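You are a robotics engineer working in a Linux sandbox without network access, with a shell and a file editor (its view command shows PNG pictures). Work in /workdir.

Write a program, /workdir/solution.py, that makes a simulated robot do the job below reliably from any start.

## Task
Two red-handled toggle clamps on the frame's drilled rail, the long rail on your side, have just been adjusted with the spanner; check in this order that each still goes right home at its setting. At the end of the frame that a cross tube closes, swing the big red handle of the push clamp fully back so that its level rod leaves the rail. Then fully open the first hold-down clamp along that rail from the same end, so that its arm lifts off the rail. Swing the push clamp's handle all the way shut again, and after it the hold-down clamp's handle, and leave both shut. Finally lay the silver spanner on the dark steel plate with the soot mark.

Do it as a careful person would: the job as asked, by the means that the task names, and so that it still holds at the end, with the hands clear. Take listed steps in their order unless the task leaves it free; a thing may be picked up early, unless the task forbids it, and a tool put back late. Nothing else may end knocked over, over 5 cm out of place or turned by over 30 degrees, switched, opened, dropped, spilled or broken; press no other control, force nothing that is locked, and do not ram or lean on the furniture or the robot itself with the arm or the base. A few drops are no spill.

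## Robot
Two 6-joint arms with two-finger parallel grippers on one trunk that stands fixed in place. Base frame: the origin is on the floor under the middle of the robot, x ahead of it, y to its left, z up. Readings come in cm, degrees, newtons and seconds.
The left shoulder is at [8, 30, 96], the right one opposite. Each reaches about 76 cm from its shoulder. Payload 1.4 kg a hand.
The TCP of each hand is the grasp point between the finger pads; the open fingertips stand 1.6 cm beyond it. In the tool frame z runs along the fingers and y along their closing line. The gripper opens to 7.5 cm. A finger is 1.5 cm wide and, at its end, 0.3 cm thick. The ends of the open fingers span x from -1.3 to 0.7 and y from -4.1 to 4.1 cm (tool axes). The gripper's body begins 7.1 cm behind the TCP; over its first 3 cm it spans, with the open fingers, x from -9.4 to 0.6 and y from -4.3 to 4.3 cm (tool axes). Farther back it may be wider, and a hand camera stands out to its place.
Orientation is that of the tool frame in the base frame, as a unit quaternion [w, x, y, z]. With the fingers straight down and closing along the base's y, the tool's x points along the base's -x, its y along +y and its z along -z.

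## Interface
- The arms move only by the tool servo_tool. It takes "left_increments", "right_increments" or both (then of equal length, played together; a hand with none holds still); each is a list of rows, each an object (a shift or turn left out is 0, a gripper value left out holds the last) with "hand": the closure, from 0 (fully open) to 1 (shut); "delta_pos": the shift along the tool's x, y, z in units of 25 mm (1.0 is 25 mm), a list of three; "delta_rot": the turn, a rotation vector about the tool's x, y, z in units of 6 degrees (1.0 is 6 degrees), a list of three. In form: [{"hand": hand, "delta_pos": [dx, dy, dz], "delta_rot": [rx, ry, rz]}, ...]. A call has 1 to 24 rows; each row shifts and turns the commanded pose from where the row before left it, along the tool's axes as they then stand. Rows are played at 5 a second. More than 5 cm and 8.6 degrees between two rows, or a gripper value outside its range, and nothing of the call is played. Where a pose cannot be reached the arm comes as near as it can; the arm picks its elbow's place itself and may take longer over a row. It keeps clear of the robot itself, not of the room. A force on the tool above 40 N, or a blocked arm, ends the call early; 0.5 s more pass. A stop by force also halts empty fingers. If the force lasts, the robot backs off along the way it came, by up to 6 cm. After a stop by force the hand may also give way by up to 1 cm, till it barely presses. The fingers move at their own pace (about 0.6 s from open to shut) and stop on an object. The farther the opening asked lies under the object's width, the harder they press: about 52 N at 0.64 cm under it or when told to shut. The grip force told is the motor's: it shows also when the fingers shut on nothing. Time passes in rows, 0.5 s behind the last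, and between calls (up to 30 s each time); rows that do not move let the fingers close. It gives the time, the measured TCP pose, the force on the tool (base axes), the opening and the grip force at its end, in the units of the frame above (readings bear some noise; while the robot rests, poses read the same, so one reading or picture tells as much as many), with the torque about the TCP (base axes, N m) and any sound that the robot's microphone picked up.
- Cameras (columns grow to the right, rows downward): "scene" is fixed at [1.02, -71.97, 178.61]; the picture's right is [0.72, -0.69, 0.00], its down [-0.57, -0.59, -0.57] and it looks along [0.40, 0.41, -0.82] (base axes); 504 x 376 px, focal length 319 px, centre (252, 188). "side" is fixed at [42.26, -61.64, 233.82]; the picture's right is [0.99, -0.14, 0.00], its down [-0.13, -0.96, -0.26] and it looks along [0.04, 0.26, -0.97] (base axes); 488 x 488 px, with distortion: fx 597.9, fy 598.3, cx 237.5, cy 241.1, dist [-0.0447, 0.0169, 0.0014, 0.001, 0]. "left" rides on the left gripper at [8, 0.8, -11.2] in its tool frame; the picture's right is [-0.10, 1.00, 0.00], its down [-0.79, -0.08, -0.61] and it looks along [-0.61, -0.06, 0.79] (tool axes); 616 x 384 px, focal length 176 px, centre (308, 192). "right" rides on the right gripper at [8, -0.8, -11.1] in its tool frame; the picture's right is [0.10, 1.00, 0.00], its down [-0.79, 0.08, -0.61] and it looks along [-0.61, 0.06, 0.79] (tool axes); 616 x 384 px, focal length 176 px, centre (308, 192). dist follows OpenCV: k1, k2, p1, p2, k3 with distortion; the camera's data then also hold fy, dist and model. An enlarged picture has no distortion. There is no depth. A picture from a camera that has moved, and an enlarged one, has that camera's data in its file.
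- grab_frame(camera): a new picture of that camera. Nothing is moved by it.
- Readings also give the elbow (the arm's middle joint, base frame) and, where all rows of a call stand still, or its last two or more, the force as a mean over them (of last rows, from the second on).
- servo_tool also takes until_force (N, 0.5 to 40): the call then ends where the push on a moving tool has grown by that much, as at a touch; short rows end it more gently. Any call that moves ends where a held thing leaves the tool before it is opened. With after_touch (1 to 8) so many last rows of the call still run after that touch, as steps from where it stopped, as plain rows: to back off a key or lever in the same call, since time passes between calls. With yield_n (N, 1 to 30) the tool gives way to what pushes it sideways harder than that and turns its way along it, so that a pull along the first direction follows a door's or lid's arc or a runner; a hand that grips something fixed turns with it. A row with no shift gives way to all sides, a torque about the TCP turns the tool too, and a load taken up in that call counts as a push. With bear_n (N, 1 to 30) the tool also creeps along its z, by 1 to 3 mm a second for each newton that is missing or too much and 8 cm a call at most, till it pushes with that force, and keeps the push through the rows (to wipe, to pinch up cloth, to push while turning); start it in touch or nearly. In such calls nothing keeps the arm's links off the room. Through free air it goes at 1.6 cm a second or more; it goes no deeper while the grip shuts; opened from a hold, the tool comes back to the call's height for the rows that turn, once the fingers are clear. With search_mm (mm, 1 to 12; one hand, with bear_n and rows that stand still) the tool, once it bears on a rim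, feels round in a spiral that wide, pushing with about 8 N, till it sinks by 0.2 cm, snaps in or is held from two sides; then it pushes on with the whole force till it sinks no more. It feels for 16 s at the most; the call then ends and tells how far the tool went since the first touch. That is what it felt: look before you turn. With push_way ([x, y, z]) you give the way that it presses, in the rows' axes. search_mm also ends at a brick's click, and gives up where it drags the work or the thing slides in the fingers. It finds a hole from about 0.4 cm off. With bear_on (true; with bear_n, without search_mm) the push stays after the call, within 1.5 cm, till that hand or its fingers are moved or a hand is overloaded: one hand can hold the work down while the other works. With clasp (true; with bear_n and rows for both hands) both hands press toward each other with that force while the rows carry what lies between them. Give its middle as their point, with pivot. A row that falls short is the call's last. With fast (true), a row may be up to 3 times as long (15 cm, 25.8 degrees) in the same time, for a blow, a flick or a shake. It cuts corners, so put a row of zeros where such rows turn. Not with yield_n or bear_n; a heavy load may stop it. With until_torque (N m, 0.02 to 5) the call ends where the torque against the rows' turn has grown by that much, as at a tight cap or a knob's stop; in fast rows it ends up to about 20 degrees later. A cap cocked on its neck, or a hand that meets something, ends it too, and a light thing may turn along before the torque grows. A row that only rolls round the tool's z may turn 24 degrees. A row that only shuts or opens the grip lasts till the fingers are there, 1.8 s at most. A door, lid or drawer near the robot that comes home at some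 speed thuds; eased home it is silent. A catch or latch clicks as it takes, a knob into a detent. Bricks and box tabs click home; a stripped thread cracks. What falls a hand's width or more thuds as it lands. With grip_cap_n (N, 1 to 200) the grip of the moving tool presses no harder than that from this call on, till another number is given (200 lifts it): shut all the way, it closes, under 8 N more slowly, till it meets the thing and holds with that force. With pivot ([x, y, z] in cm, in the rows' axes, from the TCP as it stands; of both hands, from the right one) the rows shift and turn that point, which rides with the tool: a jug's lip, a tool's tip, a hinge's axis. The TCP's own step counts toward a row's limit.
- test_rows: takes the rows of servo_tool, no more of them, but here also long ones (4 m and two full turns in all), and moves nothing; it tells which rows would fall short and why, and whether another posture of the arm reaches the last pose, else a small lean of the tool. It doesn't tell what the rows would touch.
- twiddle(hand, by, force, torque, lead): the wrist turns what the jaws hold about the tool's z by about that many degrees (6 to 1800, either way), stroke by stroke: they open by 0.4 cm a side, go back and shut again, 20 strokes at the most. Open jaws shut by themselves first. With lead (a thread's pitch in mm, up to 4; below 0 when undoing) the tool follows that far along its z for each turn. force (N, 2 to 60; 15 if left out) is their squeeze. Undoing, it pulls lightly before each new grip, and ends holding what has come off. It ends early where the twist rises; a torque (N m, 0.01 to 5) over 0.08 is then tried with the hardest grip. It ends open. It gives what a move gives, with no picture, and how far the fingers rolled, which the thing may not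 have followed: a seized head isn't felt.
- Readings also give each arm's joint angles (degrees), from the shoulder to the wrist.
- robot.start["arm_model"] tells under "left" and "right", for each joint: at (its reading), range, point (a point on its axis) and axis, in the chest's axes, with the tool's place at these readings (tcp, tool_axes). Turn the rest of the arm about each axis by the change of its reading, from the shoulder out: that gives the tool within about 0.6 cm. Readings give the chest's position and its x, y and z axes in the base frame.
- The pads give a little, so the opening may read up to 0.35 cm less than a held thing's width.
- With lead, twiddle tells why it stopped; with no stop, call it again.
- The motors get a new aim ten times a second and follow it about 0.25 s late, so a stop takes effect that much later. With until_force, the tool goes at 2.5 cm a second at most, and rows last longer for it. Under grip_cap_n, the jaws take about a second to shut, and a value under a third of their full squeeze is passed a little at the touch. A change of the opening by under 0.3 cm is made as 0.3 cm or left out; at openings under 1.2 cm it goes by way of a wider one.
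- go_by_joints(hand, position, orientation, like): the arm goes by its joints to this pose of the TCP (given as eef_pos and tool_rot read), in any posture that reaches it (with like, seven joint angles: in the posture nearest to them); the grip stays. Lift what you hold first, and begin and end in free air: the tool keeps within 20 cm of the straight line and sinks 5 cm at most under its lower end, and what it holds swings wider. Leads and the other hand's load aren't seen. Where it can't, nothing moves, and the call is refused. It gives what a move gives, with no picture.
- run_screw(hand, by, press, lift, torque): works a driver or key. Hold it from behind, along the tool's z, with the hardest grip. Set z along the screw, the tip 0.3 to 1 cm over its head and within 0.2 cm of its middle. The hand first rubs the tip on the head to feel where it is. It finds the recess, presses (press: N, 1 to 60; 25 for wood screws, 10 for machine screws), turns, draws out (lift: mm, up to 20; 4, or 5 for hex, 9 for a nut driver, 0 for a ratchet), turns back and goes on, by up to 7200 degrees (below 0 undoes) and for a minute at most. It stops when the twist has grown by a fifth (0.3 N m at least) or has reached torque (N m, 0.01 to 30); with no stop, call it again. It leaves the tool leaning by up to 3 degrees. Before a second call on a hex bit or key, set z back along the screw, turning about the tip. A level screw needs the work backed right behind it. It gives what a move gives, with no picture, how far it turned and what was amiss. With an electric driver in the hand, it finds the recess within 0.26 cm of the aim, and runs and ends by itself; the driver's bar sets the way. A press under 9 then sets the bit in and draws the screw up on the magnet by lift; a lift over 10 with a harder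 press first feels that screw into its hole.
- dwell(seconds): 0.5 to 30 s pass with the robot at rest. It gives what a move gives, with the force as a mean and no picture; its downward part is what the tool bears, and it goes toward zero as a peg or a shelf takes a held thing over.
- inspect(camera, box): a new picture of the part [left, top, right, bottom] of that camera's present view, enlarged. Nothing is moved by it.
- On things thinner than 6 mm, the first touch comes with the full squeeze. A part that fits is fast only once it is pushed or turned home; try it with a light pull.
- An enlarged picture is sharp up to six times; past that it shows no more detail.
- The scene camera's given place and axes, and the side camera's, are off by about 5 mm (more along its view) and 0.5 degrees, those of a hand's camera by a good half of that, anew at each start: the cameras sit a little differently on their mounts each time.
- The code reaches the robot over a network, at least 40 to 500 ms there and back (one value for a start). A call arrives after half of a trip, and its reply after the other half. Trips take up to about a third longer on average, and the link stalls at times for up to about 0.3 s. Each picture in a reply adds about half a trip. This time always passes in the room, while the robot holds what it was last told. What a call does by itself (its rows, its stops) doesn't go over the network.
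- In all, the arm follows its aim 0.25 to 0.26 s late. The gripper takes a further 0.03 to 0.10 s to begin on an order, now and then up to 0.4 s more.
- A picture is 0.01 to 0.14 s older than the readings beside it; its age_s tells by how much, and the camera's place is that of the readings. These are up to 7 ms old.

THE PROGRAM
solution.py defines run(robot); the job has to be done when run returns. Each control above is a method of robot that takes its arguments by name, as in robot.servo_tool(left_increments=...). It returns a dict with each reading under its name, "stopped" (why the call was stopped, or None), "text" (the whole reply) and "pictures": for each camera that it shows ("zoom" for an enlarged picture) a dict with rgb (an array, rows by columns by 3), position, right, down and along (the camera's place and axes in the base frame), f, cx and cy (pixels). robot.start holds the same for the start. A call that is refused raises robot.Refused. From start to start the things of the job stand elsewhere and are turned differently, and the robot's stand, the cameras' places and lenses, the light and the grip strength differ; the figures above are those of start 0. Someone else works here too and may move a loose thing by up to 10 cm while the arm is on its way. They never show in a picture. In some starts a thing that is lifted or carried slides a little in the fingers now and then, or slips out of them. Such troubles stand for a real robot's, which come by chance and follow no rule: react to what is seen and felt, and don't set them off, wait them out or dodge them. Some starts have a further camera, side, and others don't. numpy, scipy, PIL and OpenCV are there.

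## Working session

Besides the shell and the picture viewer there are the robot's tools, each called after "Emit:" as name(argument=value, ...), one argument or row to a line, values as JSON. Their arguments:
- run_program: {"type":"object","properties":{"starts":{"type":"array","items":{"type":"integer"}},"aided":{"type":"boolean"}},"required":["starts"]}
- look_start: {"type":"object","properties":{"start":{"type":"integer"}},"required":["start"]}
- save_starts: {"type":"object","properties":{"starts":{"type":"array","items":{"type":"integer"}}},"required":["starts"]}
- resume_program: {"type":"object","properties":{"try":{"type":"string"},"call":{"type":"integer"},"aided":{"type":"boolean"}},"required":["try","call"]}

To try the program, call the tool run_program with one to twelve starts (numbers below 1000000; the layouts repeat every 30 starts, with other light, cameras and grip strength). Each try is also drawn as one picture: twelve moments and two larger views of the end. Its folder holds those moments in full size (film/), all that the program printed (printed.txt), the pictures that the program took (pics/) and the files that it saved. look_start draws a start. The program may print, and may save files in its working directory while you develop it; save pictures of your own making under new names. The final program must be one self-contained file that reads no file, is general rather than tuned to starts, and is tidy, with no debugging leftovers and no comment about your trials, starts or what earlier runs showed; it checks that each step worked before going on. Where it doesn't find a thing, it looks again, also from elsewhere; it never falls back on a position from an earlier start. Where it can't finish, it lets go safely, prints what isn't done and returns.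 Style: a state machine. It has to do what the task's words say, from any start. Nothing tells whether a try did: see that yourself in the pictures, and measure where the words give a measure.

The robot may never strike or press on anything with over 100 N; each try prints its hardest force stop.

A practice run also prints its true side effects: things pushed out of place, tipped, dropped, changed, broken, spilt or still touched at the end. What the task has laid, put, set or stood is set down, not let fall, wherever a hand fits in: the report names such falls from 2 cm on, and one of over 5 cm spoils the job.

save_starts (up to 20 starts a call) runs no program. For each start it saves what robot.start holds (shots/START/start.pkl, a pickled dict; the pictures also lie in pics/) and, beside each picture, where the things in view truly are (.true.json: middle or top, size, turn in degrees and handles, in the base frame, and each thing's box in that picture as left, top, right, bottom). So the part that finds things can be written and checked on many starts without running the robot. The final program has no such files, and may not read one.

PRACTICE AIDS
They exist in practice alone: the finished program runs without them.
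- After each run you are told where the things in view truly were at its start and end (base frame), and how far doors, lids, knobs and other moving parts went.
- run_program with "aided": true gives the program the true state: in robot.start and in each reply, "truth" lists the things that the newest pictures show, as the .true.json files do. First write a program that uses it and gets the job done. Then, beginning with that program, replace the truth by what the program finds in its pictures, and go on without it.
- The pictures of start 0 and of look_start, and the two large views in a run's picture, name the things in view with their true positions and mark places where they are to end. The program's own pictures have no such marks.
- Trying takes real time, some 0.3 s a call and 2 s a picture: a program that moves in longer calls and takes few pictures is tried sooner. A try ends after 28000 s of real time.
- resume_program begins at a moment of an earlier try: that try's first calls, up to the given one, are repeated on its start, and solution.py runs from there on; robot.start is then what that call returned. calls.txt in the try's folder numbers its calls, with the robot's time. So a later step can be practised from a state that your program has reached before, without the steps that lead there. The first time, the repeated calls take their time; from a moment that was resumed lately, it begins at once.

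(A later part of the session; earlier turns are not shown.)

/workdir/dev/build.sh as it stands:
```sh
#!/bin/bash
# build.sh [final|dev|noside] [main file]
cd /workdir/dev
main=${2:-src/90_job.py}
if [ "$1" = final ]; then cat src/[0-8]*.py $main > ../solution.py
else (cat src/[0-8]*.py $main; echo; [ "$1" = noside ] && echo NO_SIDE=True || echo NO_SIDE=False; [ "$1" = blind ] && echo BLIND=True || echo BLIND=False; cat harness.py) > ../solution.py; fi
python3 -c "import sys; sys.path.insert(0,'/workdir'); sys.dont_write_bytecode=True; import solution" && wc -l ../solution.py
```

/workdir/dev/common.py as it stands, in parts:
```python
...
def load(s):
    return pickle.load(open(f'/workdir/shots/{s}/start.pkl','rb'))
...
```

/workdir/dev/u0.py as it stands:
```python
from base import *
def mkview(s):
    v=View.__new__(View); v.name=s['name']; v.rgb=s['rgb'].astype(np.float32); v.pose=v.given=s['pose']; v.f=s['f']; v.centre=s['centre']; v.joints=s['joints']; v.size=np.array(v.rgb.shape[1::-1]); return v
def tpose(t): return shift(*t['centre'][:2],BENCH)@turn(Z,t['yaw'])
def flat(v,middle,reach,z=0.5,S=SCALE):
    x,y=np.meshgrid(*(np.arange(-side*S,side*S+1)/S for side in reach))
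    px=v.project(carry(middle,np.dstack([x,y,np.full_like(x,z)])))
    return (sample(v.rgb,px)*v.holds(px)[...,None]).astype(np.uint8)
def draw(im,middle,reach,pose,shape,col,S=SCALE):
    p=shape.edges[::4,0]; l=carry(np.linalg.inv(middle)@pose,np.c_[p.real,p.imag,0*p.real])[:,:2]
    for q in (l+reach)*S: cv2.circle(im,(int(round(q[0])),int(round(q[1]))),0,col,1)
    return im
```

Emit:
run_program(
  starts=[72022,84028],
  aided=true,
)

```text
start 72022: the program ran to its end; ended at 458 s after 287 calls; force stops 0; side effects: none; picture: runs/031_start72022/film.png
truly, at the start (base frame, cm): near push clamp middle [60.7, -27.6, 95.4], turned to -0.0 degrees (shut 0.0, open 115.0); drilled rail near clamp middle [61.3, 0.4, 96.2], turned to -0.0 degrees (shut 0.0, open 62.0); spanner middle [22.1, -47.8, 76.5], turned -131.0 degrees; wide test plate middle [63.1, -50.7, 76.2], turned -10.0 degrees; far push clamp middle [60.7, 24.8, 95.4], turned to -0.0 degrees (shut 0.0, open 115.0); near push clamp plunger middle [63.4, -27.6, 91.2], slid to 0.04 (shut 0.0, open 3.0); far push clamp plunger middle [63.4, 24.8, 91.2], slid to 0.04 (shut 0.0, open 3.0); drilled rail far clamp middle [61.3, 50.6, 96.2], turned to -0.0 degrees (shut 0.0, open 62.0); drilled steel rail middle [71.6, 45.5, 91.0], turned 0.0 degrees; rubber mallet middle [27.0, -66.0, 78.9], turned 0.0 degrees; tape measure middle [8.0, -48.0, 79.3], turned 30.0 degrees; drilled rail far clamp bar middle [70.4, 50.6, 96.7], turned to 0.0 degrees (shut 0.0, open 90.0); long flat bar middle [54.0, -66.0, 76.3], turned -3.0 degrees; degreaser spray trigger middle [8.1, -58.5, 94.0], turned to -0.0 degrees (shut 0.0, open 20.0); drilled rail near clamp bar middle [70.1, 0.4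, 96.2], turned to 0.0 degrees (shut 0.0, open 90.0); end tube clamp bar middle [83.0, -25.0, 96.2], turned to 0.0 degrees (shut 0.0, open 90.0)
truly, at the end (base frame, cm): near push clamp middle [60.7, -27.6, 95.4], turned to -0.0 degrees (shut 0.0, open 115.0); drilled rail near clamp middle [61.3, 0.4, 96.2], turned to -0.0 degrees (shut 0.0, open 62.0); spanner middle [63.5, -50.1, 76.7], turned -21.0 degrees; wide test plate middle [63.1, -50.7, 76.2], turned -11.0 degrees; drilled rail far clamp middle [61.3, 50.6, 96.2], turned to -0.0 degrees (shut 0.0, open 62.0); near push clamp plunger middle [63.4, -27.6, 91.2], slid to 0.04 (shut 0.0, open 3.0); degreaser spray trigger middle [8.1, -58.5, 94.0], turned to -0.0 degrees (shut 0.0, open 20.0); anti-spatter spray trigger middle [-0.1, -48.0, 94.0], turned to -0.0 degrees (shut 0.0, open 20.0); far push clamp middle [60.7, 24.8, 95.4], turned to -0.0 degrees (shut 0.0, open 115.0); tape measure middle [8.0, -48.0, 79.3], turned 30.0 degrees
truly, parts that move: near push clamp turns from 0 (shut) to 115 (open) degrees: -0 at the start, -0 to 115 on the way, -0 at the end; drilled rail near clamp turns from 0 (shut) to 62 (open) degrees: -0 at the start, -0 to 62 on the way, -0 at the end; far push clamp turns from 0 (shut) to 115 (open) degrees: -0 at the start, -0 to -0 on the way, -0 at the end; near push clamp plunger slides from 0 (shut) to 30 (open) mm: 0.4 at the start, 0.4 to 30 on the way, 0.4 at the end; far push clamp plunger slides from 0 (shut) to 30 (open) mm: 0.4 at the start, 0.4 to 0.4 on the way, 0.4 at the end; drilled rail far clamp turns from 0 (shut) to 62 (open) degrees: -0 at the start, -0 to -0 on the way, -0 at the end; drilled rail far clamp bar turns from 0 (shut) to 90 (open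) degrees: 0 at the start, 0 to 0 on the way, 0 at the end; degreaser spray trigger turns from 0 (shut) to 20 (open) degrees: -0 at the start, -0 to -0 on the way, -0 at the end

start 84028: the program ran to its end; ended at 449 s after 249 calls; force stops 0; side effects: none; picture: runs/031_start84028/film.png
truly, at the start (base frame, cm): near push clamp middle [65.7, -27.6, 95.4], turned to -0.0 degrees (shut 0.0, open 115.0); drilled rail near clamp middle [66.3, 0.4, 96.2], turned to -0.0 degrees (shut 0.0, open 62.0); spanner middle [37.6, -52.6, 76.5], turned -159.0 degrees; wide test plate middle [67.4, -51.4, 76.2], turned 15.0 degrees; far push clamp middle [65.7, 24.8, 95.4], turned to -0.0 degrees (shut 0.0, open 115.0); near push clamp plunger middle [68.4, -27.6, 91.2], slid to 0.04 (shut 0.0, open 3.0); far push clamp plunger middle [68.4, 24.8, 91.2], slid to 0.04 (shut 0.0, open 3.0); tape measure middle [13.0, -48.0, 79.3], turned 30.0 degrees; drilled rail far clamp middle [66.3, 50.6, 96.2], turned to -0.0 degrees (shut 0.0, open 62.0); rubber mallet middle [32.0, -66.0, 78.9], turned 0.0 degrees; degreaser spray trigger middle [13.1, -58.5, 94.0], turned to -0.0 degrees (shut 0.0, open 20.0); anti-spatter spray trigger middle [4.9, -48.0, 94.0], turned to -0.0 degrees (shut 0.0, open 20.0); drilled steel rail middle [76.6, 45.5, 91.0], turned 0.0 degrees; degreaser spray middle [10.0, -58.5, 87.2], turned -180.0 degrees; drilled rail far clamp bar middle [75.4, 50.6, 96.7], turned to 0.0 degrees (shut 0.0, open 90.0); long flat bar middle [59.0, -66.0, 76.3], turned -3.0 degrees
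truly, at the end (base frame, cm): near push clamp middle [65.7, -27.6, 95.4], turned to -0.0 degrees (shut 0.0, open 115.0); drilled rail near clamp middle [66.3, 0.4, 96.2], turned to -0.0 degrees (shut 0.0, open 62.0); spanner middle [66.7, -52.0, 76.8], turned 166.0 degrees; wide test plate middle [67.4, -51.4, 76.2], turned 15.0 degrees; degreaser spray trigger middle [13.1, -58.5, 94.0], turned to -0.0 degrees (shut 0.0, open 20.0); anti-spatter spray trigger middle [4.9, -48.0, 94.0], turned to -0.0 degrees (shut 0.0, open 20.0); degreaser spray middle [10.0, -58.5, 87.2], turned -180.0 degrees; tape measure middle [13.0, -48.0, 79.3], turned 30.0 degrees; anti-spatter spray middle [2.0, -49.0, 87.2], turned -160.0 degrees; drilled rail far clamp middle [66.3, 50.6, 96.2], turned to -0.0 degrees (shut 0.0, open 62.0); rubber mallet middle [32.0, -66.0, 78.9], turned 0.0 degrees
truly, parts that move: near push clamp turns from 0 (shut) to 115 (open) degrees: -0 at the start, -0 to 115 on the way, -0 at the end; drilled rail near clamp turns from 0 (shut) to 62 (open) degrees: -0 at the start, -0 to 62 on the way, -0 at the end; far push clamp turns from 0 (shut) to 115 (open) degrees: -0 at the start, -0 to -0 on the way, -0 at the end; near push clamp plunger slides from 0 (shut) to 30 (open) mm: 0.4 at the start, 0.4 to 30 on the way, 0.4 at the end; far push clamp plunger slides from 0 (shut) to 30 (open) mm: 0.4 at the start, 0.4 to 0.4 on the way, 0.4 at the end; drilled rail far clamp turns from 0 (shut) to 62 (open) degrees: -0 at the start, -0 to -0 on the way, -0 at the end; degreaser spray trigger turns from 0 (shut) to 20 (open) degrees: -0 at the start, -0 to -0 on the way, -0 at the end; anti-spatter spray trigger turns from 0 (shut) to 20 (open) degrees: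 -0 at the start, -0 to -0 on the way, -0 at the end
```

```bash
cd /workdir/dev; python3 sm.py 031 | cut -c1-600; sed -i 's/^print(len(R).*/T=sorted(T,key=lambda r:r["t"]); save("p",tile([label(r["ct"],"T%s %.2f"%(r["run"][:3]+r["run"][9:],r["t"])) for r in T[:18]]+[label(r["cf"],"F%s %.2f t%.2f"%(r["run"][:3]+r["run"][9:],r["f"],r["t"])) for r in F[:12]],6))/' u6.py; timeout 560 python3 u6.py
```

```text
72022: rP>115 rH>16 rH>62>(scene 64±1.2 m0.82) rP>-0 rH>6 rH>-0 p.72 p.77 P.82 s.48 s.45*19 S.61 T[c1.06 l30 o0.0 s0] S.34*3 S.34*3 z0.1
   While picking up the spanner: the fingers missed the spanner's shank
 P.82 s.58 s.83 S.81 T[c0.45 l22 o-2.0 s0] S.62*3 S.61*3 z0. S.63*3 S.63*3 pick>C1.63 carr>S1.63 z-0.2 set_>L P.57 S.64 calls 287 time 457.8 cpu 45
84028: rP>115 rH>16>(scene 14±2.2 m0.97) rH>62 rP>-0 rHbb>6 rH>-0 p.86 p.80 P.85 s.67 s.43*8 S.79 T[c0.52 l36 o2.0 s0] S.78 S.78 z-0.1 S.72*4 S.71*4 pick>C1.77 carr>S1.77 z0. set_>L P.70 S.55 calls 249 time 448.5 cpu 29
```

View /workdir/v/p.png

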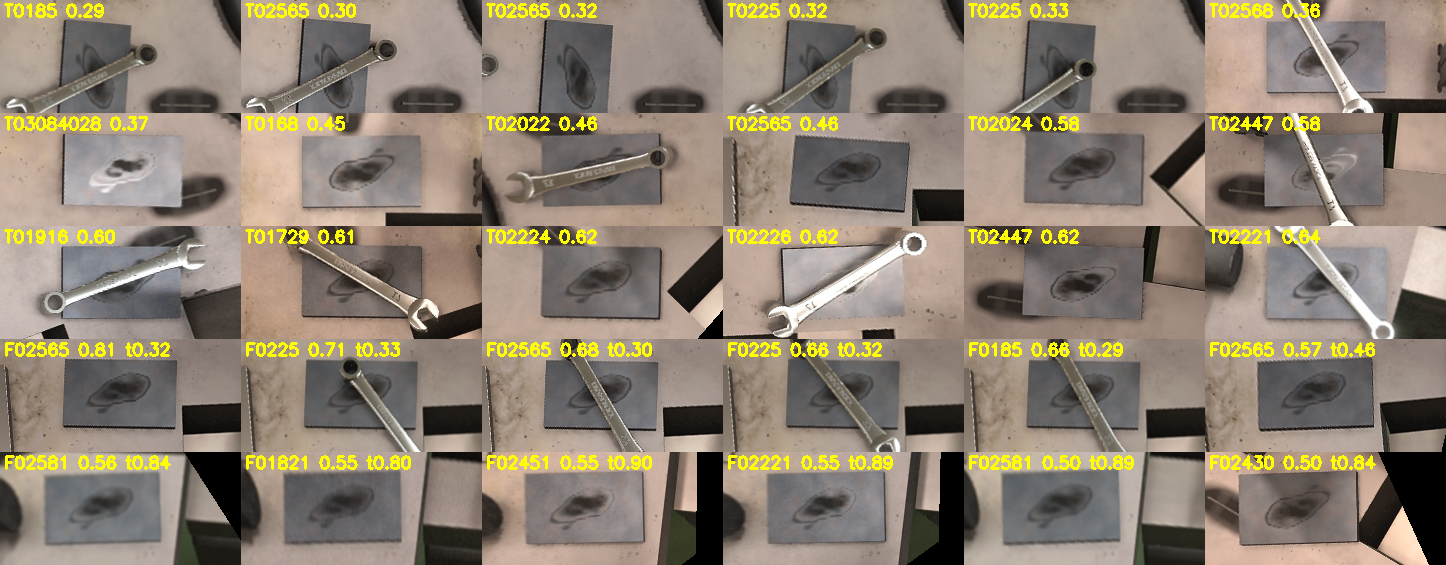

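```bash
cd /workdir/dev; grep -B1 -A9 -m1 "transfer" ../runs/031_start72022/printed.txt | cut -c1-150; python3 - <<'E'
import pickle
L=pickle.load(open('../runs/031_start72022/log.pkl','rb')); p=None
for e in L[200:250]:
    k=(e['read']['right_grip_width']//.3,e['T']['spanner']['centre'],e['T']['spanner']['yaw'])
    if k!=p: print(e['n'],e['k'],e['read']['right_eef_pos'],e['read']['right_grip_width'],k[1:])
    p=k
E
./build.sh final; awk 'length>120' ../solution.py; python3 -m pyflakes ../solution.py 2>&1 | head -3; cp ../solution.py final_032.py
```

```text
  [221] find spanner right 0.61 [ 19.8 -47.7] -132 ([22.1, -47.8, 76.5], -131.0, 1)
[221] t334 transfer c1.06 lean 30.0 off 0.0 skew 0.0 to [ 61.  -51.1  76.4] -22.0
  [226] find spanner right 0.34 [ 19.5 -47.4] -129 ([22.1, -47.8, 76.5], -131.0, 1)
  [226] find spanner right 0.34 [ 19.5 -47.4] -129 ([22.1, -47.8, 76.5], -131.0, 1)
  [234] touch [-0.1 -0.1  0.1] [78.04, 77.99, 77.94, 77.85, 77.89] ([26.4, -53.9, 76.5], -136.0, 1)
While picking up the spanner: the fingers missed the spanner's shank
  [242] find plate right 0.82 [ 61.  -50.7] 168 ([63.1, -50.7, 76.2], -10.0, 0)
  [244] find spanner scene 0.58 [ 24.6 -54.7] -135 ([26.4, -53.9, 76.5], -136.0, 1)
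  [245] find spanner side 0.83 [ 25.2 -54.1] -138 ([26.4, -53.9, 76.5], -136.0, 1)
  [249] find spanner right 0.81 [ 24.8 -53.7] -138 ([26.4, -53.9, 76.5], -136.0, 1)
[249] t394 transfer c0.45 lean 22.0 off -2.0 skew 0.0 to [ 61.  -50.7  76.4] -22.0
201 servo_tool [59.03, 0.77, 97.6] 0.91 ([22.1, -47.8, 76.5], -131.0)
204 servo_tool [58.86, 0.74, 98.21] 3.41 ([22.1, -47.8, 76.5], -131.0)
222 servo_tool [27.91, -42.41, 87.98] 4.51 ([22.1, -47.8, 76.5], -131.0)
227 servo_tool [21.8, -48.25, 79.3] 4.51 ([26.4, -53.9, 76.5], -136.0)
235 servo_tool [21.79, -48.18, 77.88] 0.0 ([26.4, -53.9, 76.5], -136.0)
237 servo_tool [22.54, -48.92, 78.15] 4.54 ([26.4, -53.9, 76.5], -136.0)
1469 ../solution.py
python3.13: No module named pyflakes
```

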